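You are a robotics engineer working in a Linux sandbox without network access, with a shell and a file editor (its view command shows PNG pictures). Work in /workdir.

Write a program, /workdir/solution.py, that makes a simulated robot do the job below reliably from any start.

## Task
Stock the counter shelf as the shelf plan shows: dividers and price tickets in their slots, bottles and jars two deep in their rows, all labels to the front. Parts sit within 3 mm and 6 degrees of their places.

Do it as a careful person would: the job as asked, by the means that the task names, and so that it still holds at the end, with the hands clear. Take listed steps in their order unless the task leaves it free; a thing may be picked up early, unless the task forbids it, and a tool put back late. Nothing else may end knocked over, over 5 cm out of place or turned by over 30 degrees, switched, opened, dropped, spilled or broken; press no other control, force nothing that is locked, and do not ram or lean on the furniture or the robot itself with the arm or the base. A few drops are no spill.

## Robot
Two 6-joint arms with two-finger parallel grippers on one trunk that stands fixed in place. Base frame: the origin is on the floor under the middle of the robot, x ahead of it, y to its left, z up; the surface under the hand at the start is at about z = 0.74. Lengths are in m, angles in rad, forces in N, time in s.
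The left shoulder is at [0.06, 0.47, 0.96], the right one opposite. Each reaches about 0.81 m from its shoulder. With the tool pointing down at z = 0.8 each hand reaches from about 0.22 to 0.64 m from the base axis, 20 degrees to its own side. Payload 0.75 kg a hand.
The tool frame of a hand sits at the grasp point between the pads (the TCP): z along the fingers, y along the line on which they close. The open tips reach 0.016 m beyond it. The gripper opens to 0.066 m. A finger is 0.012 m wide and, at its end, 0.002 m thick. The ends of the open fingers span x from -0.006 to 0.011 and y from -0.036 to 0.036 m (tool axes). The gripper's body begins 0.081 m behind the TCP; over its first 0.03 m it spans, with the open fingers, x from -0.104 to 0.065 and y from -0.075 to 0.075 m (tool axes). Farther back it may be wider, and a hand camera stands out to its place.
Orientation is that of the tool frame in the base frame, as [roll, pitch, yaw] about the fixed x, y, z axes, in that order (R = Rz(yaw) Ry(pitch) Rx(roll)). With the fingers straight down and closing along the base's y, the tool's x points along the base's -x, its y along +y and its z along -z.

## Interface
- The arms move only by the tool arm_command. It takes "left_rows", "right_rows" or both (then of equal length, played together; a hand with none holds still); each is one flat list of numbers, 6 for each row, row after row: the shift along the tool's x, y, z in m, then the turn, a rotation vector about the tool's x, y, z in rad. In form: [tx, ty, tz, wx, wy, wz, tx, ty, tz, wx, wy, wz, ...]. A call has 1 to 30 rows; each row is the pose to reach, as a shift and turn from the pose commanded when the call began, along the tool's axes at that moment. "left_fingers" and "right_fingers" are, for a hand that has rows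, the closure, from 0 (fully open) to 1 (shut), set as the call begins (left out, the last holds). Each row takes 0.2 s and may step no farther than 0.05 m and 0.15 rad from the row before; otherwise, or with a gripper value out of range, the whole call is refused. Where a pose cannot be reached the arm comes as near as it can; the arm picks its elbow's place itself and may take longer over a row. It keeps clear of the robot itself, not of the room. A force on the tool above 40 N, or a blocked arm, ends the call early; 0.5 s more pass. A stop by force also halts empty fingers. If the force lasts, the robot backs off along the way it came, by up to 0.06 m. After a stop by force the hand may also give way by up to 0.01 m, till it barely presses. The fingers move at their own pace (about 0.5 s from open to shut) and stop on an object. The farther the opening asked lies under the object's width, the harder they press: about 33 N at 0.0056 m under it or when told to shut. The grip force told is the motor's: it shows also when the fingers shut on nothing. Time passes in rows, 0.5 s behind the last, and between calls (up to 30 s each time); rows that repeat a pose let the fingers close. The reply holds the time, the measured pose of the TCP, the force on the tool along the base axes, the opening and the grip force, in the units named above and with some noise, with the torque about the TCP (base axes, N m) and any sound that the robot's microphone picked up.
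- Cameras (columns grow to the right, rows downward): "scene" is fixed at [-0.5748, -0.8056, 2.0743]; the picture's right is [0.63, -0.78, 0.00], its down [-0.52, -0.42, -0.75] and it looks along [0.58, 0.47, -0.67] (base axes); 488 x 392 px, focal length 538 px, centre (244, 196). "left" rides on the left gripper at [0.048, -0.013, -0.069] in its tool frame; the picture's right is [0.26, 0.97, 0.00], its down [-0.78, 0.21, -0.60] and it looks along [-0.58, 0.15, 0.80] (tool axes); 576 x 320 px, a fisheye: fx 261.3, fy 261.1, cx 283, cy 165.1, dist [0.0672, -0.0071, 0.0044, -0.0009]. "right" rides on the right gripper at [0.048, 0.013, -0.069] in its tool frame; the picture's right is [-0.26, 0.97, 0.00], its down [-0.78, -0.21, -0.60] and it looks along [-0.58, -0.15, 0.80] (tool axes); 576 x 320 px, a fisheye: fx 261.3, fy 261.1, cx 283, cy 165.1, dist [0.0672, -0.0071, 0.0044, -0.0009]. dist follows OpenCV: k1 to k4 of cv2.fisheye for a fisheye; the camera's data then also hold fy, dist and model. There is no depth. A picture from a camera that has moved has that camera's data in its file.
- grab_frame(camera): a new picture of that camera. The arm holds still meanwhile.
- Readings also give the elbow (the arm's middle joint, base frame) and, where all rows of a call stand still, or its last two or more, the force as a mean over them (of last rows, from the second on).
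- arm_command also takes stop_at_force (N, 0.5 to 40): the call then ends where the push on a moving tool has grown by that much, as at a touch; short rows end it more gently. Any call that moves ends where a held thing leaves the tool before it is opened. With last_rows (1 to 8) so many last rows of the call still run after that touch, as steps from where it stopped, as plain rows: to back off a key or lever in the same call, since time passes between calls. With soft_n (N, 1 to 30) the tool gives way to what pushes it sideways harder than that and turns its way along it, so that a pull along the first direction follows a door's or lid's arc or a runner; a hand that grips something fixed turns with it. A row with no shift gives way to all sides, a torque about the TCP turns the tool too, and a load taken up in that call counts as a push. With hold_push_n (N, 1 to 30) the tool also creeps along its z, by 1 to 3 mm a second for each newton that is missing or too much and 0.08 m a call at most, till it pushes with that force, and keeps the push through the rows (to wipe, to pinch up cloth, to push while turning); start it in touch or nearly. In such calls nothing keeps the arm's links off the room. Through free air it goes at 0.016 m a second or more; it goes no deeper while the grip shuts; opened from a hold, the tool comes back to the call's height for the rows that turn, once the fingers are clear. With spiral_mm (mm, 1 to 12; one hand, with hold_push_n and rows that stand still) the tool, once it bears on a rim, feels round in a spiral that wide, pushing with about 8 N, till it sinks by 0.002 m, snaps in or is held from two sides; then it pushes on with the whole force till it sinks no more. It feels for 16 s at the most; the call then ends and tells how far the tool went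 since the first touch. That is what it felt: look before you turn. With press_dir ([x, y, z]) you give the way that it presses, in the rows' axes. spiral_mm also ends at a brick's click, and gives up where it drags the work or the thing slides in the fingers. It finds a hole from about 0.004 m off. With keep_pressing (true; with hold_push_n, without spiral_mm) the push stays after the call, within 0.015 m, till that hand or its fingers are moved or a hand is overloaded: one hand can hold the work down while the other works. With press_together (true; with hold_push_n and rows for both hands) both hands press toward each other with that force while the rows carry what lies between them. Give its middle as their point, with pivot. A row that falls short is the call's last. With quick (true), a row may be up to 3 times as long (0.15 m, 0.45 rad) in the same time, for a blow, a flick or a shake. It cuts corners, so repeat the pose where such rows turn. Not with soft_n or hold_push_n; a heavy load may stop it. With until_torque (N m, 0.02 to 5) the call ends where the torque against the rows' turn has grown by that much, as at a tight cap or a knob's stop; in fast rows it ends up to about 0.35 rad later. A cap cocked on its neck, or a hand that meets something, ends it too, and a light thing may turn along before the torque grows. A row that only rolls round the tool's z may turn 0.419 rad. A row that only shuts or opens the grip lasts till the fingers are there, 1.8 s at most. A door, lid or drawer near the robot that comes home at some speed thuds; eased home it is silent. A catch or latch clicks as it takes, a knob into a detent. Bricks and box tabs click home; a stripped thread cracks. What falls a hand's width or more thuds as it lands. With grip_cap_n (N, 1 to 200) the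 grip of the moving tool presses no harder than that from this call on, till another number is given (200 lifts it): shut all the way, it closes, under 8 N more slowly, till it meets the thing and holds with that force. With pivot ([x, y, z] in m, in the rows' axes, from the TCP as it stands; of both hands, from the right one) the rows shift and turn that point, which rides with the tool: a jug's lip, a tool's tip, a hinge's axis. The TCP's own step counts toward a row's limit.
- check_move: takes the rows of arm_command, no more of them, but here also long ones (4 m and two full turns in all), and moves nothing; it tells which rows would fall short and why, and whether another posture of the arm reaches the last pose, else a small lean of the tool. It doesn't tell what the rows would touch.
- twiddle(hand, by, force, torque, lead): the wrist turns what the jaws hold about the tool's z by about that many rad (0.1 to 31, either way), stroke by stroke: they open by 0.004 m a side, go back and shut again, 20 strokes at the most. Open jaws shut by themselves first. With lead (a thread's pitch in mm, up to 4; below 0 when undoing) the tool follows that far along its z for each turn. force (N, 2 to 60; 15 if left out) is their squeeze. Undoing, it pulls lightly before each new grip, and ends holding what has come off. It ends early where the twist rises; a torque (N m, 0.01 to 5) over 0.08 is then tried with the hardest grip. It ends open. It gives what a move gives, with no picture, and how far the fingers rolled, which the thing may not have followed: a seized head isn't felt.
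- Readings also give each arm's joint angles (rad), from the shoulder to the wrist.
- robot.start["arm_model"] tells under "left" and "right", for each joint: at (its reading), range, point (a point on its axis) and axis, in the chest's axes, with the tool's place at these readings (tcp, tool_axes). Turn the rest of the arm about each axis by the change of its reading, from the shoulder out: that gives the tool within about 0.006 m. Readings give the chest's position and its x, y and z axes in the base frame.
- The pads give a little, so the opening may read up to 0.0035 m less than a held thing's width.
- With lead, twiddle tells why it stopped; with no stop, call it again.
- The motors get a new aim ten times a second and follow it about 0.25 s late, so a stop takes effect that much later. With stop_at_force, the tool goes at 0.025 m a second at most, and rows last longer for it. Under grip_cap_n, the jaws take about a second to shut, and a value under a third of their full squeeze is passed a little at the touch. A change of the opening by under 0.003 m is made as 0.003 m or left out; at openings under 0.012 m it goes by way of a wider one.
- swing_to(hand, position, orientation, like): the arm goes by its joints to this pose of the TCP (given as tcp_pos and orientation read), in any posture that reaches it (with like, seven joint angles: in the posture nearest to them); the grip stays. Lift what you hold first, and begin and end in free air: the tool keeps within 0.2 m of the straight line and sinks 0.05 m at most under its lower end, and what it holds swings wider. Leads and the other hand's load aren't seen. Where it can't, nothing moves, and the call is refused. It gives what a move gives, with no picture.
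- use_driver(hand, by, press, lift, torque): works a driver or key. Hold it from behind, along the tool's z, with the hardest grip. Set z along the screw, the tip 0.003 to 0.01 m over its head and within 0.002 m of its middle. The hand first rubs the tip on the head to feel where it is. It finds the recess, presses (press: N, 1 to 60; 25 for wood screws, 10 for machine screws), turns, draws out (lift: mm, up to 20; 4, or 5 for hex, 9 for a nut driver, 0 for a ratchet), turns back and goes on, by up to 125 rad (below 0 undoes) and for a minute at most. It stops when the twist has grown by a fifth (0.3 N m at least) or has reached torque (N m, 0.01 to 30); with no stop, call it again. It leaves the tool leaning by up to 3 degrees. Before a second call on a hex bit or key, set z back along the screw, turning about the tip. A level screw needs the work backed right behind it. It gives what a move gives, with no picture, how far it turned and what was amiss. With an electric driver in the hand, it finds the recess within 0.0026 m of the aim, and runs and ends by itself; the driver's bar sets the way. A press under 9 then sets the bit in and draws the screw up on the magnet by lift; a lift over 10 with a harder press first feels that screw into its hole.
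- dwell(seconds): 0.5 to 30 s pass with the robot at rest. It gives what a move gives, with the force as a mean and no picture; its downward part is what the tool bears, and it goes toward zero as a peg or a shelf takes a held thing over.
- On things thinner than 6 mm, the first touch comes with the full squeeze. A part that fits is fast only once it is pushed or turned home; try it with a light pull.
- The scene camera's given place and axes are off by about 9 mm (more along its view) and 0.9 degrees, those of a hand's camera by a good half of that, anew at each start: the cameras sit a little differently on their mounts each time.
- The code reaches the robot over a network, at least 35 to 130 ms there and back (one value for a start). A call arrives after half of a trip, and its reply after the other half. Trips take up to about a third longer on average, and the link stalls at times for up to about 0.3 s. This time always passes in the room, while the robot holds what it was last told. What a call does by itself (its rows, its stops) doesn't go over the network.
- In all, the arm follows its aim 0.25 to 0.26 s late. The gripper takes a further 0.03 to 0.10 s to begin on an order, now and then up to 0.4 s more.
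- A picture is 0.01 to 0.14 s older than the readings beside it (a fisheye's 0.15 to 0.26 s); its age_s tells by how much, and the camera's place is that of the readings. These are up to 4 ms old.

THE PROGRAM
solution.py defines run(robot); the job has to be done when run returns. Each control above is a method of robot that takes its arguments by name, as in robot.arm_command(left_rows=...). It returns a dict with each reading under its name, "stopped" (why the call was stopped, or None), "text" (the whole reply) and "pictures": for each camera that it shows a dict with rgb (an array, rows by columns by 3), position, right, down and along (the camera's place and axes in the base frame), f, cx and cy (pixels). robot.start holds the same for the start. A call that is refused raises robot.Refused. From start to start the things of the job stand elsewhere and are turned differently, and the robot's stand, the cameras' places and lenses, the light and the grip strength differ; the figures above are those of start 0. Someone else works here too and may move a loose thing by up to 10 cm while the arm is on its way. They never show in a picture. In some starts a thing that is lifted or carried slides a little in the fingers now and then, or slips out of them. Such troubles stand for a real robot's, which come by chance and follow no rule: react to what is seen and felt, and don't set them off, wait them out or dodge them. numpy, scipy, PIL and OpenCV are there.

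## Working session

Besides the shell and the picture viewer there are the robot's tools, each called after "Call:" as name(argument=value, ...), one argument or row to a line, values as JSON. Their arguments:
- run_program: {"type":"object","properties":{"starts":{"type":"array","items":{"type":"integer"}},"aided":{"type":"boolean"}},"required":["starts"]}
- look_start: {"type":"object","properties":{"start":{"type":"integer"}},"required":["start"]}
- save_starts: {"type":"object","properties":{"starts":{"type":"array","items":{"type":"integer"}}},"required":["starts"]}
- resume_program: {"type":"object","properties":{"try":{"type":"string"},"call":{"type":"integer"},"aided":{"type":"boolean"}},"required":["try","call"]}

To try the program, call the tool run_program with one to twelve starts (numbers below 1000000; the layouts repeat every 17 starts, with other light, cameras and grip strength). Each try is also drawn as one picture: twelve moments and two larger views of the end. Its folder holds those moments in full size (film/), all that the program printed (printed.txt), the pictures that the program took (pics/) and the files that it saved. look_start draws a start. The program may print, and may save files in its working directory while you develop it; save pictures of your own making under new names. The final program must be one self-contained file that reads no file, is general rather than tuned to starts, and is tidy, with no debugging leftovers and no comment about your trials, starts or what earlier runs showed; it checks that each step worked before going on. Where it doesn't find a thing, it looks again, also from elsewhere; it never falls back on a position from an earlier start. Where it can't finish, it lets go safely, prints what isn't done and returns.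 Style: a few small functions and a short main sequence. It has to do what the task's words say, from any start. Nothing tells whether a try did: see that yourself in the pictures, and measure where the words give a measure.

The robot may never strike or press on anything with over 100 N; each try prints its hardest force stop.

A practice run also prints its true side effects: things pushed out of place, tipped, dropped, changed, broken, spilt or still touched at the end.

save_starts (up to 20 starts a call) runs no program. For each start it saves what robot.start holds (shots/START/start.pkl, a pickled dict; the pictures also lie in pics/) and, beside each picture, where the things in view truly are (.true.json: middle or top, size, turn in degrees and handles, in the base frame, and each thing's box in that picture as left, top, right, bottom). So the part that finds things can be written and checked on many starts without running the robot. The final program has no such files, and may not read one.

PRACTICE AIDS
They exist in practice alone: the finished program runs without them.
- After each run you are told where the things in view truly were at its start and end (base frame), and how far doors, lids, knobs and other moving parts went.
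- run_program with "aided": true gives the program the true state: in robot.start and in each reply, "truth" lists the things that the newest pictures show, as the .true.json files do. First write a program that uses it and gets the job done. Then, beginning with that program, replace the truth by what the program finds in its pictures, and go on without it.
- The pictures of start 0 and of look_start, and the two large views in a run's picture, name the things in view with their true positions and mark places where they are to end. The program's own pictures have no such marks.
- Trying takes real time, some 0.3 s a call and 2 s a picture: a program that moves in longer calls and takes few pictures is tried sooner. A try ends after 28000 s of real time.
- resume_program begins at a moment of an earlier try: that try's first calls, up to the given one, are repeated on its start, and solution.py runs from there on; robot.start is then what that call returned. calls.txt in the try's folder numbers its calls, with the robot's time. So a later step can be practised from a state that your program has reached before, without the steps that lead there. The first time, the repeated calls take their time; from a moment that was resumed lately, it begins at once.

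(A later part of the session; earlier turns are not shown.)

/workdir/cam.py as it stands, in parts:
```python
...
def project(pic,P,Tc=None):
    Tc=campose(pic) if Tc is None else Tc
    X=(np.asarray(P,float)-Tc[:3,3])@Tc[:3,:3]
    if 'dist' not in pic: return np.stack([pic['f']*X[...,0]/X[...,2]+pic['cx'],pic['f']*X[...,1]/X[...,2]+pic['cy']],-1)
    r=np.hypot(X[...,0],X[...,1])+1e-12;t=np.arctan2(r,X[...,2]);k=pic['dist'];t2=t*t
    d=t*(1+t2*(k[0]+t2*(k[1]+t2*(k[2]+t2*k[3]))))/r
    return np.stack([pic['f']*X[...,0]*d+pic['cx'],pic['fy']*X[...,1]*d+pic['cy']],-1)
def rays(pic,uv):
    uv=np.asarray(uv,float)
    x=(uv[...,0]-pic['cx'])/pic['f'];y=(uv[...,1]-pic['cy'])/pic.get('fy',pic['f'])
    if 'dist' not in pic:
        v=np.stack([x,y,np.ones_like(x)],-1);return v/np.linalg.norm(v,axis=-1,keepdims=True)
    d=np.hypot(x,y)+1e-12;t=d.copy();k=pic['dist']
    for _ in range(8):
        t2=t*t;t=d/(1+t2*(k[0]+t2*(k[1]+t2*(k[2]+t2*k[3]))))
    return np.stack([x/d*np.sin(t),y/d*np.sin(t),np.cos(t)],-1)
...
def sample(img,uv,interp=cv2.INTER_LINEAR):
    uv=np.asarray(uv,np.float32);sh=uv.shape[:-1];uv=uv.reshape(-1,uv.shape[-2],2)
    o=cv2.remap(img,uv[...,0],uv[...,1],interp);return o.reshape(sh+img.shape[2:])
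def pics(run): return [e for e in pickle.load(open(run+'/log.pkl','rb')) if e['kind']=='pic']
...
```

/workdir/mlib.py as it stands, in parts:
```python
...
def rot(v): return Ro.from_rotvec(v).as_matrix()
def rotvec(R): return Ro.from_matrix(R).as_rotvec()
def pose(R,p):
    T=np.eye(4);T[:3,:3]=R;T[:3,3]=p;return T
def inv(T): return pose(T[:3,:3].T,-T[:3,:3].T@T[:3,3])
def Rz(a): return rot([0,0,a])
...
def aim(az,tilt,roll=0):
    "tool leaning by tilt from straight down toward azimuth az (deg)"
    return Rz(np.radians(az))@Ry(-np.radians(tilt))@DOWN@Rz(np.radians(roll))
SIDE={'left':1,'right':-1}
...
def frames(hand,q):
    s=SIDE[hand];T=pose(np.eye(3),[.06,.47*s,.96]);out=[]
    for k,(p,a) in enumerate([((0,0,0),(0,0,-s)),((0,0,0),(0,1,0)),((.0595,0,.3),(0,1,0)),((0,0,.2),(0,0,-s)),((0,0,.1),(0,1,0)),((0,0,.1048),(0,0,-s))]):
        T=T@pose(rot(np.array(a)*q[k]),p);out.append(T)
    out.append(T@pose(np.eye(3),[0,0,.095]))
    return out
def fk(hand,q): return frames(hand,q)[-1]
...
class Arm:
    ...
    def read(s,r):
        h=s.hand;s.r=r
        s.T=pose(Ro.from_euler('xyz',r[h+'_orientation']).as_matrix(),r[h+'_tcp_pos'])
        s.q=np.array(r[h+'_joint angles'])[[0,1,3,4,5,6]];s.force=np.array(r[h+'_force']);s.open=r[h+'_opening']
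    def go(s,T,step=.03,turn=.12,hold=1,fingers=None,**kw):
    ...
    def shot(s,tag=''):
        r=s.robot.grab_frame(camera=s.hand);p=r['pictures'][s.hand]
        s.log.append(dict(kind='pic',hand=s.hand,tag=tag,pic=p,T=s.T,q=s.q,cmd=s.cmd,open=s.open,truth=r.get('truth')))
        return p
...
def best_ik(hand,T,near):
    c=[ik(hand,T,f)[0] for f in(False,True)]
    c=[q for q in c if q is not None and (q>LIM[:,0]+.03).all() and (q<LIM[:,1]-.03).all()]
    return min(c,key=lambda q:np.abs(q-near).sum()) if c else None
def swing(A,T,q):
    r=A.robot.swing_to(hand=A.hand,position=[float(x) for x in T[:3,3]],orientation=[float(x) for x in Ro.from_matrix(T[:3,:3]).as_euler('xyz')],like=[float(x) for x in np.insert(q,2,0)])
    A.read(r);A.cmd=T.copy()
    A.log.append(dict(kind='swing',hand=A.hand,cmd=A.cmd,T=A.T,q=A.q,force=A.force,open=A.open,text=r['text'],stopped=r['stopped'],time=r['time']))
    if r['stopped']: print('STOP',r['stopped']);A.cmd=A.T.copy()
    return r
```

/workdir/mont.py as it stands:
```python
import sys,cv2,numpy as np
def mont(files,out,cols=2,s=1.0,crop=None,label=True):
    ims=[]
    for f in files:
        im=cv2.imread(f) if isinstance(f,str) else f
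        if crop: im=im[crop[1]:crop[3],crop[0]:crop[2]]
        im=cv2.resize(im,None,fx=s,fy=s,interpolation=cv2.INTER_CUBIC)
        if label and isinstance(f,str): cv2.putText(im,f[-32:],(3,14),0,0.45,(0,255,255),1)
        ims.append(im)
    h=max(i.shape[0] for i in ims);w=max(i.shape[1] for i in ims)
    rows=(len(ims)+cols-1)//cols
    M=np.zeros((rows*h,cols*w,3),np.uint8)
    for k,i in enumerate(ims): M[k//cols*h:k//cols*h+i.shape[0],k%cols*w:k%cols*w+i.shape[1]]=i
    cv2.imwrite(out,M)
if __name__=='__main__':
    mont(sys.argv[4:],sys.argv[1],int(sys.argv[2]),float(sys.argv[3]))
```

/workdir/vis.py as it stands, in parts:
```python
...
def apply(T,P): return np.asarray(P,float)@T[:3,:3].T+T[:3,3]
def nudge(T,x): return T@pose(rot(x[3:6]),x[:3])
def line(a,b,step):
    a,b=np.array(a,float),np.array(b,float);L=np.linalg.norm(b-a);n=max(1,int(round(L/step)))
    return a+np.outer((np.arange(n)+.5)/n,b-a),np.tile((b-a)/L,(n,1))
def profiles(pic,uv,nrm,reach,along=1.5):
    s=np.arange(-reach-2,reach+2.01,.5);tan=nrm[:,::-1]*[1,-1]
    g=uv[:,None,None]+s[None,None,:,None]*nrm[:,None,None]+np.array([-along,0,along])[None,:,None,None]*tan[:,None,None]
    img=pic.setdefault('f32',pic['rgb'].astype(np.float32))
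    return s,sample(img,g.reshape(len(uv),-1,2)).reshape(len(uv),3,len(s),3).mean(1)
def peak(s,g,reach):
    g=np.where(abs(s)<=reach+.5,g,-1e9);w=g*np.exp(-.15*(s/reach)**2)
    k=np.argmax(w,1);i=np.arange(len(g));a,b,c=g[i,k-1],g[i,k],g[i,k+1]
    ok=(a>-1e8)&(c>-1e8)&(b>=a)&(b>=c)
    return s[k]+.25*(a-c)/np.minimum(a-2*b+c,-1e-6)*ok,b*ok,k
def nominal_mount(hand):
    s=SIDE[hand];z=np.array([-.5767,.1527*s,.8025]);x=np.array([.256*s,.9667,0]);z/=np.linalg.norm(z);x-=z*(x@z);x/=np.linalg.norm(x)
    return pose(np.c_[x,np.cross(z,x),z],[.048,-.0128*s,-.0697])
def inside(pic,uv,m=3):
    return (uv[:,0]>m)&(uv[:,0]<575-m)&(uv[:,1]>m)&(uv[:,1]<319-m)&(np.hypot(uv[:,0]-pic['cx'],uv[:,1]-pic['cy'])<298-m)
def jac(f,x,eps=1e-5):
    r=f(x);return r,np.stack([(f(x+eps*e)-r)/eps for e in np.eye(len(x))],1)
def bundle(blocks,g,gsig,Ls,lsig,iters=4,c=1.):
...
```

```bash
cd /workdir; cat >> vis.py <<'E'
FINGER=[np.array([[.0092,0,.016],[-.0011,0,.016],[-.026,.006,-.06],[-.026,.024,-.06],[.0215,.0255,-.042],[.021,.003,-.04]]),
        np.array([[x,y,z] for x,z in[(0,-.07),(0,-.04),(.022,-.04),(.028,-.047),(.029,-.056),(.027,-.07)] for y in(.003,.025)])]
def finger_mask(pic,M,op,grow=4):
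    m=np.zeros((320,576),np.uint8)
    for sg in(1,-1):
        for V in FINGER:
            W=(V+[0,op/2,0])*[1,sg,1];t=np.linspace(0,1,9)[:,None,None,None]
            uv=project(pic,(W[:,None]*t+W[None]*(1-t)).reshape(-1,3),M)
            cv2.fillConvexPoly(m,cv2.convexHull(np.int32(np.clip(uv,-900,1500))),1)
    return cv2.dilate(m,np.ones((2*grow+1,)*2,np.uint8))>0
def blocked(eye,P,boxes):
    out=np.zeros(len(P),bool)
    for T,half in boxes:
        o=apply(inv(T),eye);d=apply(inv(T),P)-o;d=np.where(abs(d)<1e-9,1e-9,d)
        a,b=(-half-o)/d,(half-o)/d;t0=np.minimum(a,b).max(1);t1=np.maximum(a,b).min(1)
        out|=(t0<t1)&(t1>0)&(t0<1-.002/np.linalg.norm(d,axis=1))
    return out
def box(lo,hi):
    lo,hi=np.array(lo,float),np.array(hi,float);return pose(np.eye(3),(lo+hi)/2),(hi-lo)/2
G0=dict(W=.206,a=.020,zf=.770,xb=.160,zb=.839,zs=.814,t=.006,tb=.006,Wi=.2,s0=.027,s1=.151,sw=.0023,c=.0015,tx=.010,tw=.0028,tl=.0305,z0=.74)
def shelf_edges(g,eye):
    W,a,zf,xb,zb,zs,c,zr=g['W'],g['a'],g['zf'],g['xb'],g['zb'],g['zs'],g['c'],.782
    E=[];RED=(0,.6,.4);DARK=(-.4,-.3,-.3);LIGHT=(.4,.3,.3);SHADE=(-1,0,0)
    def add(p,q,into,w,n):
        p,q=np.array(p,float),np.array(q,float);t=(np.arange(n)[:,None]+.5)/n
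        E.append(np.c_[p+t*(q-p),np.tile(np.r_[q-p,into,w,len(E)],(n,1))])
    add((0,-W,zr),(0,W,zr),(1,0,0),SHADE if eye[0]<-.01 else RED if eye[0]>0 else (0,0,0),40)
    if eye[0]<0: add((0,-W,g['z0']),(0,W,g['z0']),(0,0,1),RED,30)
    else: add((a,-W,zf),(a,W,zf),(0,0,1),RED if eye[0]>a else (0,0,0),30)
    add((a,-W,zr),(a,W,zr),(-1,0,0),RED if eye[0]<a else SHADE if eye[0]>a+.02 else (0,0,0),40)
    add((xb,-g['Wi'],zf),(xb,g['Wi'],zf),(-1,0,0),DARK,40)
    add((xb,-W,zb),(xb,W,zb),(0,0,-1),LIGHT,30)
    for s in(1,-1):
        add((.002,s*W,zr),(a-.002,s*W,zr),(0,-s,0),RED if s*eye[1]<W else SHADE,4)
        add((0,s*W,g['z0']+.004),(0,s*W,zr-.003),(0,-s,0),RED if eye[0]<-.02 and s*eye[1]<W else (0,0,0),4)
        add((a+.02,s*g['Wi'],zf),(xb-.005,s*g['Wi'],zf),(0,-s,0),DARK,8)
        add((a+.005,s*g['Wi'],zs),(xb-.005,s*g['Wi'],zs),(0,0,-1),LIGHT if s*eye[1]<g['Wi']-.02 else (0,0,0),8)
    for k in range(4):
        for ctr,half,w,ns in[(np.array([(g['s0']+g['s1'])/2,.12-.08*k,zf]),((g['s1']-g['s0'])/2,g['sw']),LIGHT,(1,12)),(np.array([g['tx'],(.12,0,-.08,-.16)[k],zr]),(g['tw'],g['tl']),(1,0,0),(7,2))]:
            for ax in(0,1):
                for s in(1,-1):
                    n=np.eye(3)[ax]*s;u=np.eye(3)[1-ax]*half[1-ax]*(.9 if ns[ax]>2 else .5);p=ctr+n*half[ax]-[0,0,c]
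                    if (eye-p)@n>eye[2]-p[2]: p=p+c*n+[0,0,c]
                    add(p-u,p+u,-n,w,ns[ax])
    return np.vstack(E)
def shelf_boxes(g):
    return [box((0,-g['W'],.74),(g['a'],g['W'],.780)),box((g['xb'],-g['W'],.74),(g['xb']+g['tb'],g['W'],g['zb']))]+[box((g['a'],min(s*g['Wi'],s*g['W']),.74),(g['xb'],max(s*g['Wi'],s*g['W']),g['zs'])) for s in(1,-1)]
def measure(pic,T,E,reach,mask,boxes,floor=3):
    P=E[:,:3];uv=project(pic,P,T);t=project(pic,P+1e-3*E[:,3:6]/np.linalg.norm(E[:,3:6],axis=1)[:,None],T)-uv
    n=t[:,::-1]*[1,-1]/np.linalg.norm(t,axis=1)[:,None];n*=-np.sign(((project(pic,P+1e-3*E[:,6:9],T)-uv)*n).sum(1))[:,None]
    ok=inside(pic,uv,4);ij=np.int32(np.clip(uv,0,[575,319]));ok&=~mask[ij[:,1],ij[:,0]]&~blocked(T[:3,3],P,boxes)
    s,pr=profiles(pic,uv,n,reach);v=gaussian_filter1d(np.einsum('nsc,nc->ns',pr,E[:,9:12]),1.2,axis=1);g=np.gradient(v,axis=1)*2
    o,b,k=peak(s,g,reach);q=uv+o[:,None]*n;ij=np.int32(np.clip(q,0,[575,319]))
    return q,n,ok&(b>floor)&~mask[ij[:,1],ij[:,0]],ok,b
def draw(pic,T,E,ok,seen,q=None,s=2):
    im=cv2.resize(pic['rgb'][...,::-1],None,fx=s,fy=s,interpolation=cv2.INTER_CUBIC)
    for u,a,b in zip(project(pic,E[:,:3],T),ok,seen):
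        if b: cv2.circle(im,tuple(np.int32((u+.5)*s)),1,(0,255,0) if a else (0,0,255),-1)
    return im
E
cat > tmp/track.py <<'E'
import sys;sys.path.insert(0,'/workdir')
from vis import *
from mont import mont
V,X=pickle.load(open('/workdir/tmp/mounts.pkl','rb'))
SH={0:(.43,-.025),2:(.416,-.152),3:(.444,.108),11:(.544,.026)}
def coarse(pic,T,mask):
    rgb=cv2.GaussianBlur(pic['rgb'].astype(np.float32),(0,0),1.5)+8;r,g,b=rgb.transpose(2,0,1)
    red=((r>1.7*g)&(r>1.6*b))*1.;lb=((b>1.05*r)&(b>110)&(b<1.5*r))*1.
    a=np.array([[x,y,.782] for x in(.003,.017) for y in np.arange(-.2,.201,.01)]);f=np.array([[x,y,.77] for x in np.arange(.035,.16,.02) for y in np.arange(-.19,.191,.02)])
    sl=np.array([[x,y,.769] for x in np.arange(.035,.15,.02) for y in(-.12,-.04,.04,.12)]);out=np.array([[x,y,.782] for x in(.005,.015) for y in(-.22,-.215,.215,.22)])
    dark=np.clip(cv2.morphologyEx(np.log(g),cv2.MORPH_BLACKHAT,np.ones((11,11))),0,.3)/.3*cv2.dilate(lb,np.ones((9,9)))
    dark=cv2.GaussianBlur(dark,(0,0),2)
    G=np.array([[x,y,0] for x in np.arange(-.05,.0501,.003) for y in np.arange(-.05,.0501,.003)]);best=(-1e9,)
    for yaw in np.radians([-4,-2,0,2,4]):
        sc=0
        for P,im,w in[(a,red-.5,2),(f,lb-.5,.5),(sl,dark,4),(out,red,-2)]:
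            im=np.where(mask,0,im).astype(np.float32);sc=sc+w*sample(im,project(pic,P@Rz(yaw).T+G[:,None],T)).sum(1)
        if sc.max()>best[0]: best=(sc.max(),inv(pose(Rz(yaw),G[sc.argmax()]))@T)
    return best[1]
def fit(pic,T,g,mask,reaches):
    T0=T
    for reach in reaches:
        E=shelf_edges(g,T[:3,3]);q,n,ok,seen,b=measure(pic,T,E,reach,mask,shelf_boxes(g));x=np.zeros(6)
        for _ in range(3):
            r,J=jac(lambda x:(((project(pic,E[ok,:3],nudge(T,x))-q[ok])*n[ok]).sum(1)),x);w=1/(1+(r/(reach/4))**2)/(reach/4)**2
            H=J.T@(J*w[:,None])+np.diag(1/np.array([.01]*3+[.04]*3)**2);x=x-np.linalg.solve(H,J.T@(w*r))
        T=nudge(T,x)
    return T,E,ok,seen,r,H
if __name__=='__main__':
  D=[];ims=[]
  for s in SH:
    for e in pics(f'/workdir/runs/005_start{s}'):
        if e['tag']!='cal': continue
        h=e['hand'];M=nudge(nominal_mount(h),X[s,h]);mask=finger_mask(e['pic'],M,e['open']);S=pose(np.eye(3),[*SH[s],0])
        T=coarse(e['pic'],inv(S)@fk(h,e['q'])@M,mask);T,E,ok,seen,r,H=fit(e['pic'],T,G0,mask,[8,8,6,4,3,2,2])
        e.update(s=s,M=M,mask=mask,Tc=T,good=(abs(r)<1).sum()/seen.sum());D.append(e)
        if len(D)%20==0: ims.append(draw(e['pic'],T,E,ok,seen))
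        e['pic'].pop('f32')
  print(np.array([e['good'] for e in D]).round(2));mont(ims[:9],'/workdir/tmp/a.png',3,.55)
  pickle.dump(D,open('/workdir/tmp/cal.pkl','wb'))
E
time python3 tmp/track.py
```

```text
[0.93 0.78 0.95 0.92 0.92 0.93 0.94 0.89 0.92 0.92 0.94 0.93 0.9  0.93 0.91 0.91 0.72 0.89 0.92 0.67 0.91 0.91 0.91 0.88 0.91 0.96 0.93 0.91 0.92 0.92 0.93
 0.88 0.91 0.94 0.9  0.89 0.91 0.92 0.86 0.96 0.9  0.94 0.92 0.94 0.91 0.92 0.86 0.93 0.89 0.85 0.94 0.97 0.89 0.97 0.89 0.91 0.94 0.94 0.96 0.92 0.95 0.95
 0.83 0.94 0.96 0.94 0.92 0.94 0.92 0.84 0.76 0.78 0.96 0.67 0.79 0.85 0.95 0.89 0.93 0.64 0.75 0.9  0.71 0.92 0.88 0.92 0.9  0.91 0.84 0.89 0.91 0.8  0.92
 0.94 0.89 0.89 0.91 0.93 0.87 0.9  0.9  0.76 0.94 0.84 0.95 0.87 0.83 0.9  0.9  0.8  0.89 0.9  0.93 0.92 0.91 0.9  0.92 0.91 0.96 0.92 0.94 0.89 0.91 0.95
 0.91 0.92 0.89 0.92 0.95 0.94 0.59 0.93 0.81 0.93 0.95 0.94 0.91 0.91 0.77 0.93 0.92 0.92 0.71 0.94 0.76 0.94 0.91 0.9  0.96 0.95 0.92 0.96 0.91 0.95 0.95
 0.93 0.92 0.9  0.96 0.93 0.94 0.94 0.81 0.88 0.68 0.85 0.85 0.85 0.93 0.93 0.75 0.67 0.97 0.96 0.95 0.86 0.93 0.82 0.92 0.88 0.9  0.92 0.91 0.89 0.93 0.93
 0.93 0.89 0.93 0.92 0.93 0.9  0.91 0.85 0.79 0.9  0.88 0.77 0.84 0.91 0.93 0.9  0.91 0.86 0.88 0.83 0.84 0.75 0.89 0.82]
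real	0m40.263s
user	0m30.411s
sys	0m10.935s
```

View /workdir/tmp/a.png

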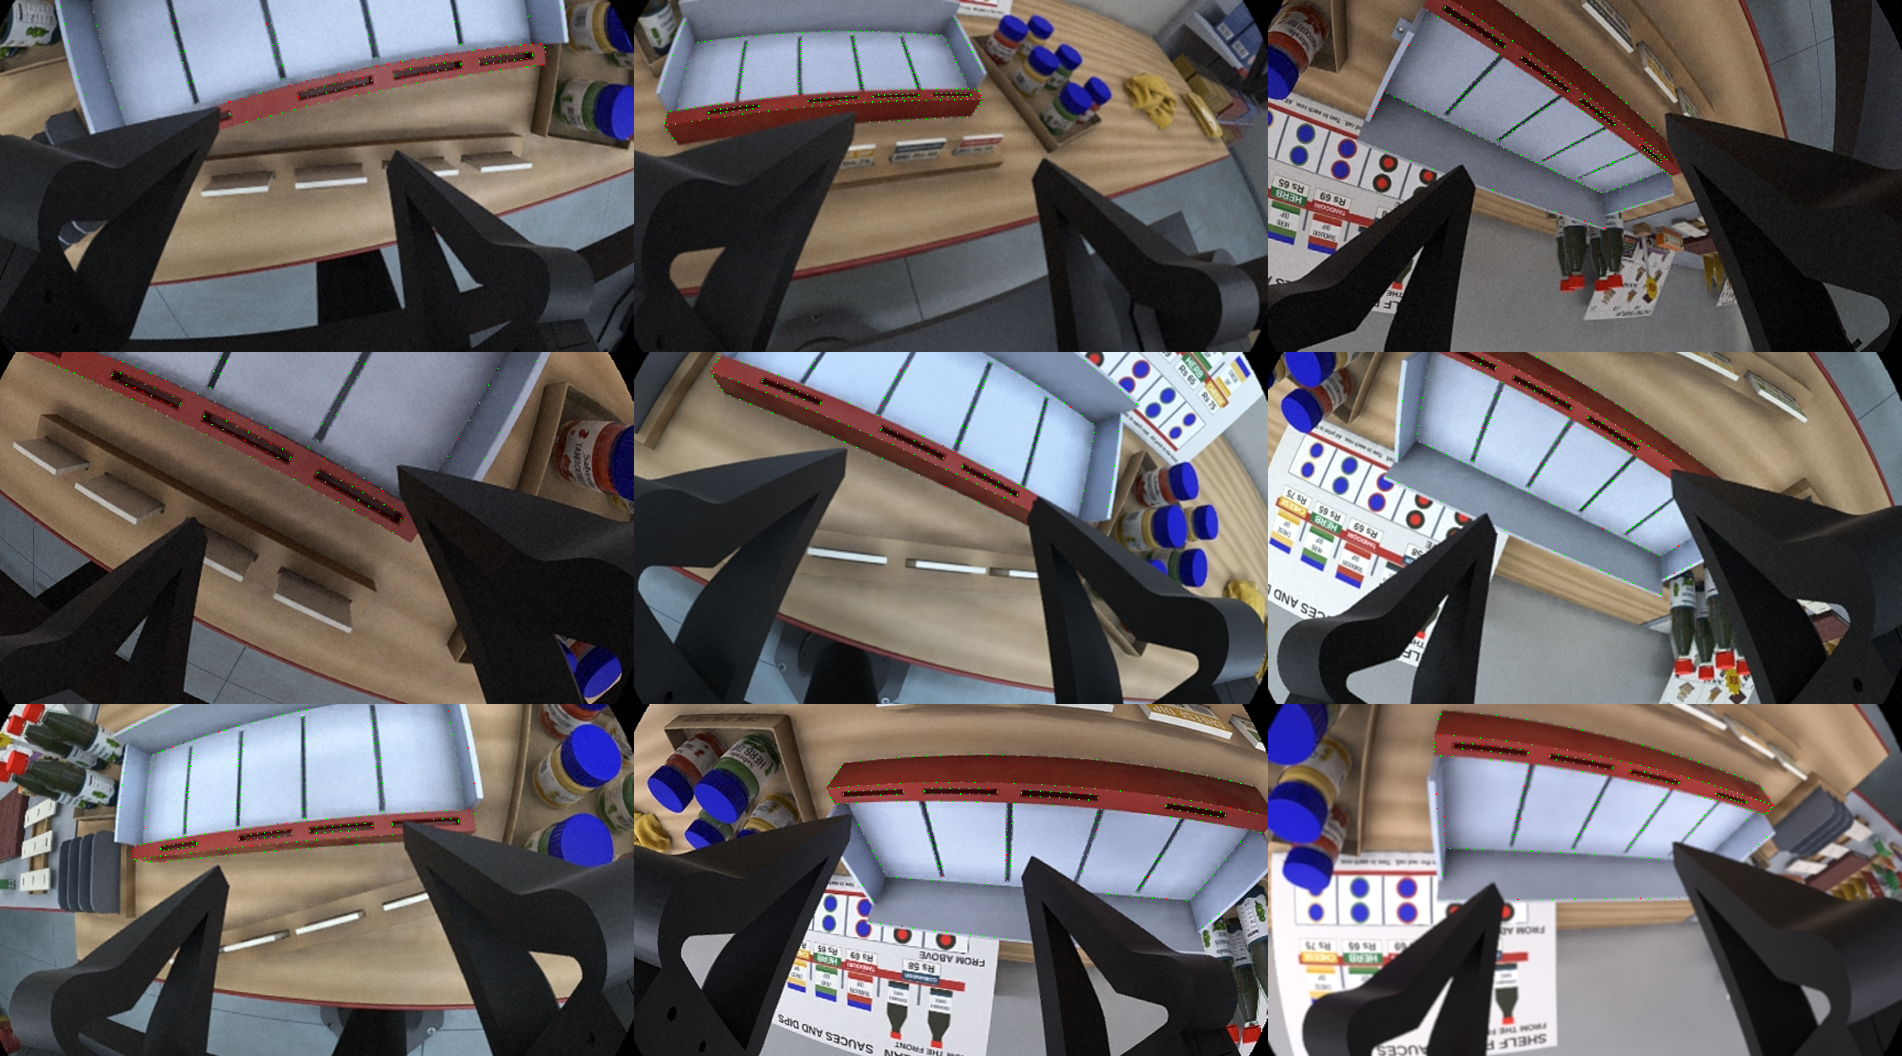

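```bash
cd /workdir; export OMP_NUM_THREADS=1 OPENBLAS_NUM_THREADS=1; cat > tmp/ba1.py <<'E'
import sys;sys.path.insert(0,'/workdir')
from vis import *
D=pickle.load(open('/workdir/tmp/cal.pkl','rb'))
K=[k for k in G0 if k!='tb']
def mk(g): return dict(G0,**dict(zip(K,g)))
def lens(p,g): return dict(p,f=p['f']*(1+g[-4]),fy=p['fy']*(1+g[-4]),cx=p['cx']+g[-3]*100,cy=p['cy']+g[-2]*100,dist=p['dist']+[g[-1],0,0,0])
for grp in sys.argv[1:]:
  S=[e for e in D if e['good']>.8 and (grp=='all' or grp==f"{e['s']}{e['hand'][0]}")]
  if grp=='all': S=S[::3]
  g=np.r_[[G0[k] for k in K],0,0,0,0];X={i:np.zeros(6) for i in range(len(S))}
  for reach in(2,2):
    B=[];ids=[]
    for i,e in enumerate(S):
        T=nudge(e['Tc'],X[i]);E=shelf_edges(mk(g),e['Tc'][:3,3]);q,n,ok,seen,b=measure(lens(e['pic'],g),T,E,reach,e['mask'],shelf_boxes(mk(g)))
        def f(g,l,e=e,q=q,n=n,ok=ok,N=len(E)):
            E=shelf_edges(mk(g),e['Tc'][:3,3]);return ((project(lens(e['pic'],g),E[ok,:3],nudge(e['Tc'],l))-q[ok])*n[ok]).sum(1)/.3
        B.append((i,f));ids.append(E[ok,12])
    g,X,r,H=bundle(B,g,np.r_[np.full(len(K),.002),.01,.02,.02,.01],X,np.array([.01]*3+[.04]*3),iters=2,c=1.5)
  print(grp,np.median(abs(np.concatenate(r)))*.3,{k:round(float(v)*1e3,2) for k,v in zip(K,g)},g[-4:]*100)
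E
(python3 tmp/ba1.py all 2l 2r > tmp/o1 &  python3 tmp/ba1.py 3l 3r 11l 11r > tmp/o2; wait); cat tmp/o1 tmp/o2
```

```text
all 0.10201683828765332 {'W': 205.79, 'a': 19.85, 'zf': 769.92, 'xb': 159.93, 'zb': 839.22, 'zs': 814.86, 't': 6.0, 'Wi': 200.01, 's0': 27.47, 's1': 151.67, 'sw': 2.54, 'c': 0.44, 'tx': 9.69, 'tw': 2.97, 'tl': 30.79, 'z0': 741.24} [-0.3524 -0.7007 -1.0604 -0.1027]
2l 0.09567969189212135 {'W': 205.77, 'a': 19.76, 'zf': 769.74, 'xb': 160.16, 'zb': 838.92, 'zs': 814.44, 't': 6.0, 'Wi': 200.21, 's0': 27.35, 's1': 151.24, 'sw': 2.55, 'c': 0.14, 'tx': 9.55, 'tw': 2.85, 'tl': 30.87, 'z0': 741.45} [-0.4125 -0.5797 -0.6413  0.0032]
2r 0.10493088106387782 {'W': 205.93, 'a': 19.95, 'zf': 769.9, 'xb': 160.0, 'zb': 839.41, 'zs': 815.01, 't': 6.0, 'Wi': 200.09, 's0': 27.29, 's1': 151.85, 'sw': 2.57, 'c': 0.42, 'tx': 9.6, 'tw': 3.1, 'tl': 30.8, 'z0': 740.94} [-0.1888 -0.6624 -0.6286 -0.1247]
3l 0.10325047184954475 {'W': 206.01, 'a': 19.83, 'zf': 769.84, 'xb': 159.73, 'zb': 839.33, 'zs': 815.01, 't': 6.0, 'Wi': 199.9, 's0': 27.43, 's1': 151.8, 'sw': 2.52, 'c': 0.68, 'tx': 9.66, 'tw': 3.22, 'tl': 30.84, 'z0': 740.92} [-0.2946 -0.586  -0.6687 -0.115 ]
3r 0.08432492831392603 {'W': 205.72, 'a': 19.86, 'zf': 770.05, 'xb': 159.8, 'zb': 839.32, 'zs': 815.15, 't': 6.0, 'Wi': 199.81, 's0': 27.66, 's1': 151.61, 'sw': 2.52, 'c': 0.46, 'tx': 9.72, 'tw': 2.92, 'tl': 30.72, 'z0': 741.06} [-0.2459 -1.1307 -0.8479 -0.0508]
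11l 0.08518791578084788 {'W': 206.16, 'a': 19.93, 'zf': 769.85, 'xb': 159.91, 'zb': 839.26, 'zs': 815.01, 't': 6.0, 'Wi': 200.02, 's0': 27.53, 's1': 151.77, 'sw': 2.59, 'c': 0.46, 'tx': 9.63, 'tw': 3.01, 'tl': 30.88, 'z0': 740.83} [-0.3522 -0.9553 -0.7264 -0.0435]
11r 0.09822238877336768 {'W': 205.3, 'a': 19.71, 'zf': 769.91, 'xb': 159.99, 'zb': 838.91, 'zs': 814.21, 't': 6.0, 'Wi': 199.98, 's0': 27.49, 's1': 151.31, 'sw': 2.5, 'c': 0.32, 'tx': 9.75, 'tw': 2.85, 'tl': 30.63, 'z0': 741.74} [-0.523  -1.2889 -1.2705 -0.0688]
```

```bash
cd /workdir; export OMP_NUM_THREADS=1 OPENBLAS_NUM_THREADS=1
sed -i "s/pic\['f'\]\*X\[...,0\]\*d+pic\['cx'\],pic\['fy'\]\*X\[...,1\]\*d+pic\['cy'\]/pic['f']*X[...,0]*d+pic['cx']-.5,pic['fy']*X[...,1]*d+pic['cy']-.5/; s/x=(uv\[...,0\]-pic\['cx'\])\/pic\['f'\];y=(uv\[...,1\]-pic\['cy'\])/x=(uv[...,0]+.5-pic['cx'])\/pic['f'];y=(uv[...,1]+.5-pic['cy'])/" cam.py
sed -i "s/^G0=.*/G0=dict(W=.2059,a=.0199,zf=.770,xb=.160,zb=.8393,zs=.815,t=.006,tb=.006,Wi=.2,s0=.0275,s1=.1517,sw=.00253,c=.00045,tx=.0097,tw=.003,tl=.0308,z0=.7411)/" vis.py
python3 tmp/fing.py | tail -4|head -2; python3 tmp/track.py | tail -3
cat > tmp/kfit.py <<'E'
import sys;sys.path.insert(0,'/workdir')
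from vis import *
D=pickle.load(open('/workdir/tmp/cal.pkl','rb'))
MASS=[0,.8,.32,.41,.115,.8];COM=[(0,0,0),(.01,0,.2),(0,0,.105),(0,0,.05),(0,0,.05),(-.012,0,-.01)]
def torque(h,q):
    F=frames(h,q);s=SIDE[h];ax=[(0,0,-s),(0,1,0),(0,1,0),(0,0,-s),(0,1,0),(0,0,-s)]
    C=[apply(F[i],COM[i]) for i in range(6)]
    return np.array([sum(np.cross(C[j]-F[i][:3,3],[0,0,-9.81*MASS[j]]) for j in range(i,6))@(F[i][:3,:3]@ax[i]) for i in range(6)])
if __name__=='__main__':
  for s in(0,2,3,11):
    log=pickle.load(open(f'/workdir/runs/005_start{s}/log.pkl','rb'))
    for h in SIDE:
        S=[e for e in D if e['s']==s and e['hand']==h and e['good']>.78]
        if len(S)<15: continue
        tau=np.array([torque(h,e['q']) for e in S]);lag=np.array([best_ik(h,e['cmd'],e['q'])-e['q'] for e in S])
        for name,use in[('offs',(0,0,0)),('+flex',(1,0,0)),('+play',(1,1,0)),('+lag',(1,1,1))]:
            def res(x,prior=True):
                r=[]
                for e,t,l in zip(S,tau,lag):
                    q=e['q']+x[:6]+use[0]*x[18:24]*t+use[1]*x[24:30]*np.tanh(t/[1,.05,.05,.05,.05,.02])+use[2]*x[30:36]*np.tanh(l/.002)
                    A=inv(pose(rot(x[9:12]),x[6:9]+[.45,0,0]))@nudge(fk(h,q)@e['M'],x[12:18]);B=e['Tc']
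                    A,B=A@inv(e['M']),B@inv(e['M'])
                    r.append(np.r_[(A[:3,3]-B[:3,3])/.001,rotvec(A[:3,:3]@B[:3,:3].T)/.005])
                r=np.array(r)
                return np.r_[r.ravel(),x/np.r_[[.05]*6,.2,.2,.003,.002,.002,.05,[.002]*3,[.005]*3,[.02]*6,[.02]*6,[.02]*6]] if prior else r
            x=least_squares(res,np.zeros(36),loss='soft_l1').x;r=res(x,False)
            print(s,h,len(S),name,'mm',r[:,:3].std(0).round(2),'deg',(r[:,3:].std(0)*.286).round(2))
        print('  off',np.degrees(x[:6]).round(2),'shelf',(x[6:9]*1e3).round(1),np.degrees(x[9:12]).round(2),'mount',(x[12:15]*1e3).round(1),np.degrees(x[15:18]).round(2));print('  flex',np.degrees(x[18:24]).round(2),'play',np.degrees(x[24:30]).round(2),'lag',np.degrees(x[30:36]).round(2))
E
time python3 tmp/kfit.py
```

```text
2 0.09499030027585814 [[8.99, 0.06, 16.0], [-1.18, -0.11, 15.64], [-16.35, 3.78, -30.0], [16.3, 15.59, -20.0]]
[ 0.4227 -0.3692  1.0686  0.3911  0.7332  0.2073] [2.6707 2.6679 5.588  4.3575 3.9105 5.8083]
 0.95 0.96 0.95 0.96 0.99 0.98 0.71 0.97 0.88 0.97 0.97 0.96 0.96 0.93 0.81 0.96 0.98 0.96 0.77 0.98 0.87 0.96 0.97 0.94 0.95 0.98 0.97 0.98 0.98 0.97 0.97
 0.97 0.96 0.94 0.95 0.97 0.94 0.97 0.9  0.91 0.74 0.96 0.94 0.89 0.99 0.99 0.8  0.77 0.99 0.97 0.98 0.92 0.98 0.9  0.93 0.9  0.89 0.92 0.92 0.9  0.94 0.95
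 0.92 0.94 0.94 0.92 0.95 0.93 0.93 0.94 0.82 0.93 0.9  0.87 0.94 0.92 0.96 0.9  0.91 0.89 0.92 0.87 0.89 0.81 0.95 0.95]
0 left 19 offs mm [0.35 0.45 0.42] deg [0.09 0.08 0.06]
0 left 19 +flex mm [0.32 0.38 0.39] deg [0.09 0.09 0.06]
0 left 19 +play mm [0.32 0.38 0.39] deg [0.08 0.08 0.06]
0 left 19 +lag mm [0.3  0.34 0.36] deg [0.08 0.09 0.07]
  off [ 0.26 -0.07  0.1  -1.7  -3.82 -0.16] shelf [ -5.2 -22.1  -0.5] [-0.01 -0.03  0.3 ] mount [-0.1 -0.5  0. ] [-0.18  0.    0.01]
  flex [ 0.   -0.01  0.05  0.06 -0.42 -0.  ] play [ 0.   -0.01  0.02  0.    0.01 -0.07] lag [-0.02  0.01  0.02  0.02  0.01  0.01]
2 left 32 offs mm [0.39 0.6  0.5 ] deg [0.18 0.14 0.08]
2 left 32 +flex mm [0.39 0.6  0.49] deg [0.18 0.13 0.08]
2 left 32 +play mm [0.39 0.6  0.49] deg [0.18 0.13 0.08]
2 left 32 +lag mm [0.37 0.61 0.46] deg [0.18 0.13 0.07]
  off [ 0.17  0.28 -0.51 -1.68  1.79  1.01] shelf [ -19.7 -121.1   -0.3] [ 0.02 -0.14  0.35] mount [-0.4  0.1 -1.1] [-0.15  0.17  0.11]
  flex [ 0.   -0.    0.06 -0.03 -0.    0.  ] play [-0.    0.05 -0.08  0.   -0.02 -0.02] lag [ 0.02 -0.01  0.01  0.03  0.03  0.03]
2 right 26 offs mm [0.43 0.35 0.47] deg [0.1  0.1  0.04]
2 right 26 +flex mm [0.4  0.36 0.45] deg [0.09 0.1  0.05]
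2 right 26 +play mm [0.41 0.36 0.45] deg [0.09 0.1  0.05]
2 right 26 +lag mm [0.41 0.34 0.44] deg [0.09 0.09 0.05]
  off [ 0.31 -0.29 -0.13 -1.43  0.07  2.53] shelf [ -19.8 -128.6    0.3] [-0.05 -0.04 -0.19] mount [ 0.7  0.3 -0. ] [-0.14 -0.22 -0.14]
  flex [-0.    0.02  0.12  0.18 -0.15 -0.  ] play [ 0.   -0.05 -0.02 -0.01  0.03 -0.  ] lag [ 0.    0.    0.02 -0.02  0.02 -0.01]
3 left 30 offs mm [0.38 0.33 0.48] deg [0.08 0.09 0.05]
3 left 30 +flex mm [0.37 0.32 0.48] deg [0.08 0.09 0.05]
3 left 30 +play mm [0.37 0.32 0.49] deg [0.08 0.09 0.05]
3 left 30 +lag mm [0.37 0.33 0.46] deg [0.08 0.09 0.05]
  off [ 0.39 -0.07  0.21 -1.85 -1.88 -1.75] shelf [-10.8  77.6  -0.3] [ 0.01 -0.05  0.3 ] mount [-0.  -0.1  0.7] [0.01 0.05 0.05]
  flex [-0.   -0.   -0.07 -0.02  0.09 -0.  ] play [ 0.   -0.01  0.03  0.    0.01  0.02] lag [-0.01 -0.03 -0.03 -0.02 -0.03 -0.02]
3 right 30 offs mm [0.43 0.32 0.57] deg [0.07 0.12 0.07]
3 right 30 +flex mm [0.43 0.33 0.55] deg [0.08 0.12 0.07]
3 right 30 +play mm [0.43 0.31 0.55] deg [0.07 0.12 0.07]
3 right 30 +lag mm [0.41 0.33 0.52] deg [0.07 0.12 0.07]
  off [ 0.61  0.11  0.48 -4.34  1.54 -1.41] shelf [-20.6  67.9  -0.4] [ 0.08  0.12 -0.74] mount [ 0.5 -0.2  0.6] [-0.09 -0.09 -0.1 ]
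  flex [-0.   -0.01 -0.04  0.13 -0.3  -0.  ] play [-0.    0.02  0.08  0.01  0.07  0.02] lag [ 0.   -0.01  0.03 -0.02  0.01 -0.01]
11 left 30 offs mm [0.34 0.37 0.57] deg [0.11 0.1  0.1 ]
11 left 30 +flex mm [0.35 0.38 0.56] deg [0.11 0.1  0.09]
11 left 30 +play mm [0.35 0.37 0.56] deg [0.1 0.1 0.1]
11 left 30 +lag mm [0.35 0.37 0.54] deg [0.1  0.1  0.09]
  off [ 0.32  0.08  0.12 -1.98  0.39 -0.85] shelf [77.  26.  -0.1] [-0.17  0.17  0.16] mount [0.1 0.1 0. ] [-0.08  0.02  0.02]
  flex [-0.   -0.01  0.03  0.03 -0.01  0.02] play [-0.    0.01  0.02 -0.02 -0.03  0.04] lag [ 0.02  0.    0.02  0.01 -0.    0.03]
11 right 32 offs mm [0.49 0.42 0.55] deg [0.11 0.12 0.1 ]
11 right 32 +flex mm [0.48 0.43 0.47] deg [0.11 0.12 0.1 ]
11 right 32 +play mm [0.48 0.42 0.47] deg [0.11 0.12 0.1 ]
11 right 32 +lag mm [0.47 0.39 0.45] deg [0.12 0.12 0.1 ]
  off [-0.25 -0.22  0.61  2.09 -1.51  1.69] shelf [89.2 28.2 -0.2] [-0.14 -0.37  0.45] mount [ 0.4 -0.6  0.2] [-0.27 -0.15 -0.09]
  flex [-0.    0.02 -0.28 -0.23  0.06 -0.01] play [ 0.   -0.03  0.1   0.06  0.04  0.02] lag [ 0.01  0.   -0.03 -0.01 -0.   -0.01]
real	1m38.881s
user	1m38.625s
sys	0m0.188s
```

```bash
cd /workdir; export OMP_NUM_THREADS=1 OPENBLAS_NUM_THREADS=1
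cat > plot.py <<'E'
import cv2,numpy as np
def scatter(sets,title='',w=420,h=320,lines=False):
    im=np.full((h,w,3),255,np.uint8);X=np.concatenate([s[0] for s in sets]);Y=np.concatenate([s[1] for s in sets])
    x0,x1,y0,y1=X.min(),X.max()+1e-9,Y.min(),Y.max()+1e-9
    f=lambda x,y:(int(45+(x-x0)/(x1-x0)*(w-55)),int(h-22-(y-y0)/(y1-y0)*(h-42)))
    for t in np.linspace(0,1,5):
        y=y0+t*(y1-y0);x=x0+t*(x1-x0);cv2.line(im,f(x0,y),f(x1,y),(230,)*3);cv2.putText(im,'%.3g'%y,(0,f(x0,y)[1]+4),0,.35,(0,0,0));cv2.putText(im,'%.3g'%x,(f(x,y0)[0]-15,h-5),0,.35,(0,0,0))
    if y0<0<y1: cv2.line(im,f(x0,0),f(x1,0),(150,)*3)
    C=[(0,0,220),(220,0,0),(0,150,0),(0,150,200),(180,0,180),(120,120,0),(0,0,0),(120,120,255)]
    for k,(x,y) in enumerate(sets):
        p=[f(a,b) for a,b in zip(x,y)]
        for u in p: cv2.circle(im,u,2,C[k%8],-1)
        if lines: cv2.polylines(im,[np.int32(p)],False,C[k%8])
    cv2.putText(im,title,(50,13),0,.45,(0,0,0));return im
E
cat > tmp/lag.py <<'E'
import sys;sys.path.insert(0,'/workdir');sys.path.insert(0,'/workdir/tmp')
from kfit import *
from plot import scatter
from mont import mont
ims=[];R={}
for s in(2,3,11):
    log=pickle.load(open(f'/workdir/runs/005_start{s}/log.pkl','rb'))
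    for h in SIDE:
        L=[e for e in log if e['hand']==h and e['kind'] in('move','swing')];out=[]
        for a,b in zip(L,L[1:]):
            qc=best_ik(h,b['cmd'],b['q']);qa=best_ik(h,a['cmd'],a['q'])
            if qc is None or qa is None or abs(qc-b['q']).max()>.2: continue
            if b['kind']=='move':
                D_=inv(a['cmd'])@b['cmd'];pm=best_ik(h,a['cmd']@pose(rot(rotvec(D_[:3,:3])*.8),D_[:3,3]*.8),b['q'])
                if pm is None: continue
                d=qc-pm
            else: continue
            out.append(np.r_[qc-b['q'],d,torque(h,b['q'])])
        R[s,h]=np.array(out)
for j in range(6): ims.append(scatter([(np.clip(o[:,6+j],-.06,.06),o[:,j]*1e3) for o in R.values()],f'j{j} lag mrad vs last move',600,400))
for j in (1,2,4): ims.append(scatter([(o[:,12+j],o[:,j]*1e3) for o in R.values()],f'j{j} lag vs torque',600,400))
mont(ims,'/workdir/tmp/a.png',3,1)
E
python3 tmp/lag.py
```

```text
(no output)
```

View /workdir/tmp/a.png

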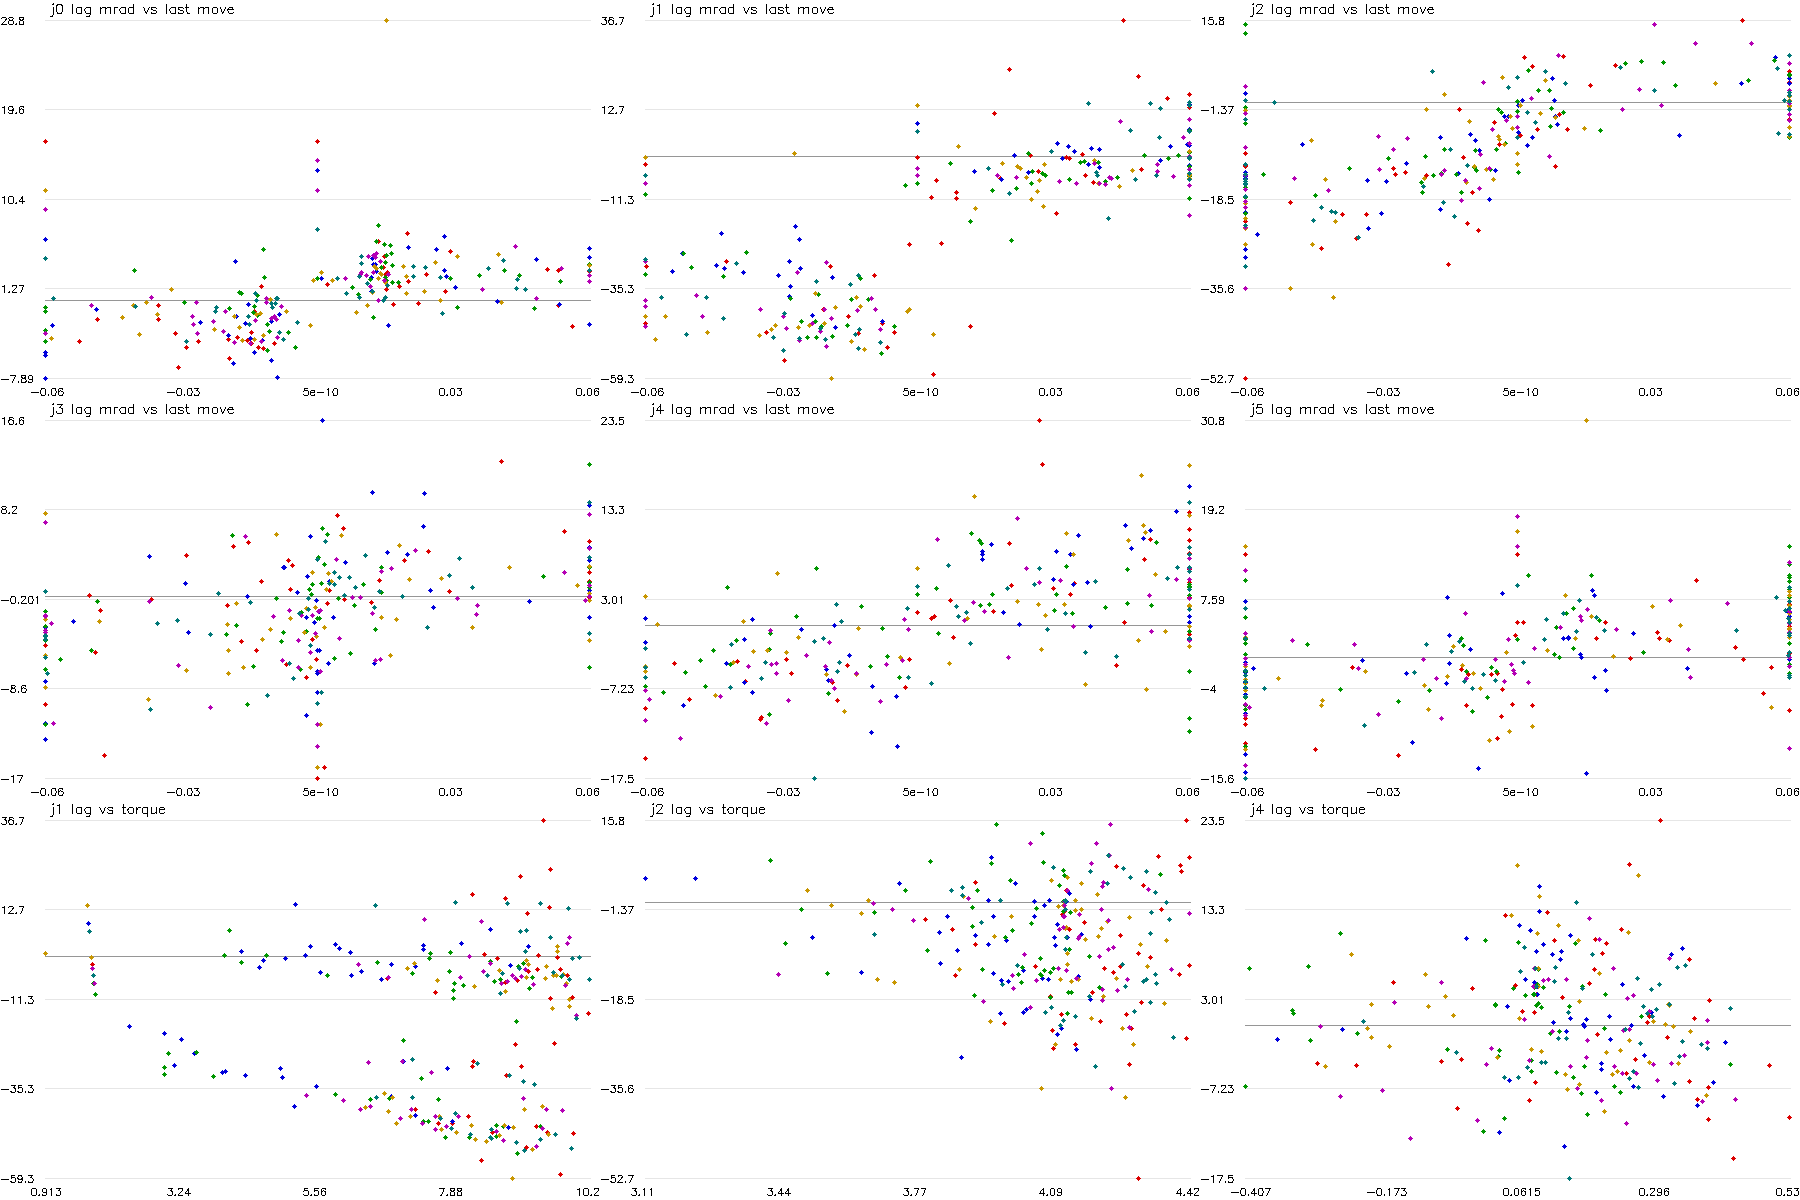

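```bash
cd /workdir; cat > ex3.py <<'E'
def run(robot):
    log=[];arms={h:Arm(robot,h,log) for h in SIDE};L,R=arms.values()
    park={h:pose(aim(0,0),[.25,.42*SIDE[h],1.05]) for h in SIDE}
    try:
        for h,A in arms.items():
            A.go(pose(A.cmd[:3,:3],[*A.cmd[:2,3],1.06]));A.go(park[h])
        if abs(robot.start['left_tcp_pos'][0]-.4004)<.002:
            L.go(pose(aim(0,0),[.33,.10,1.05]))
            R.go(pose(aim(0,0),[.33,-.2,1.08]));R.go(pose(aim(80,58),[.33,-.09,1.12]),hold=2);R.shot('grip')
            for roll in(30,60,90,120,180):
                L.go(pose(aim(0,0,roll),[.33,.10,1.05]),hold=2);log.append(dict(kind='other',T=L.T,q=L.q));R.shot('grip')
            return
        T=pose(aim(0,45,180),[.50,.05,.95]);q0=best_ik('left',T,L.q);swing(L,pose(T[:3,:3],[.45,.1,1.02]),q0);swing(L,T,q0)
        for j,st in enumerate([.002,.008,.005,.004,.004,.004]):
            for k in [*range(1,6),*range(5,-10,-1),*range(-9,1)]:
                q=q0.copy();q[j]+=k*st;L.go(fk('left',q),hold=0);log[-1].update(j=j,qc=q,time=L.r['time'])
            for _ in range(2):
                r=robot.dwell(seconds=3);L.read(r);log.append(dict(kind='dwell',j=j,qc=q,q=L.q,T=L.T,time=r['time'],force=L.force))
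    finally:
        pickle.dump(log,open('log.pkl','wb'))
E
cat mlib.py ex3.py > solution.py
```

```text
(no output)
```

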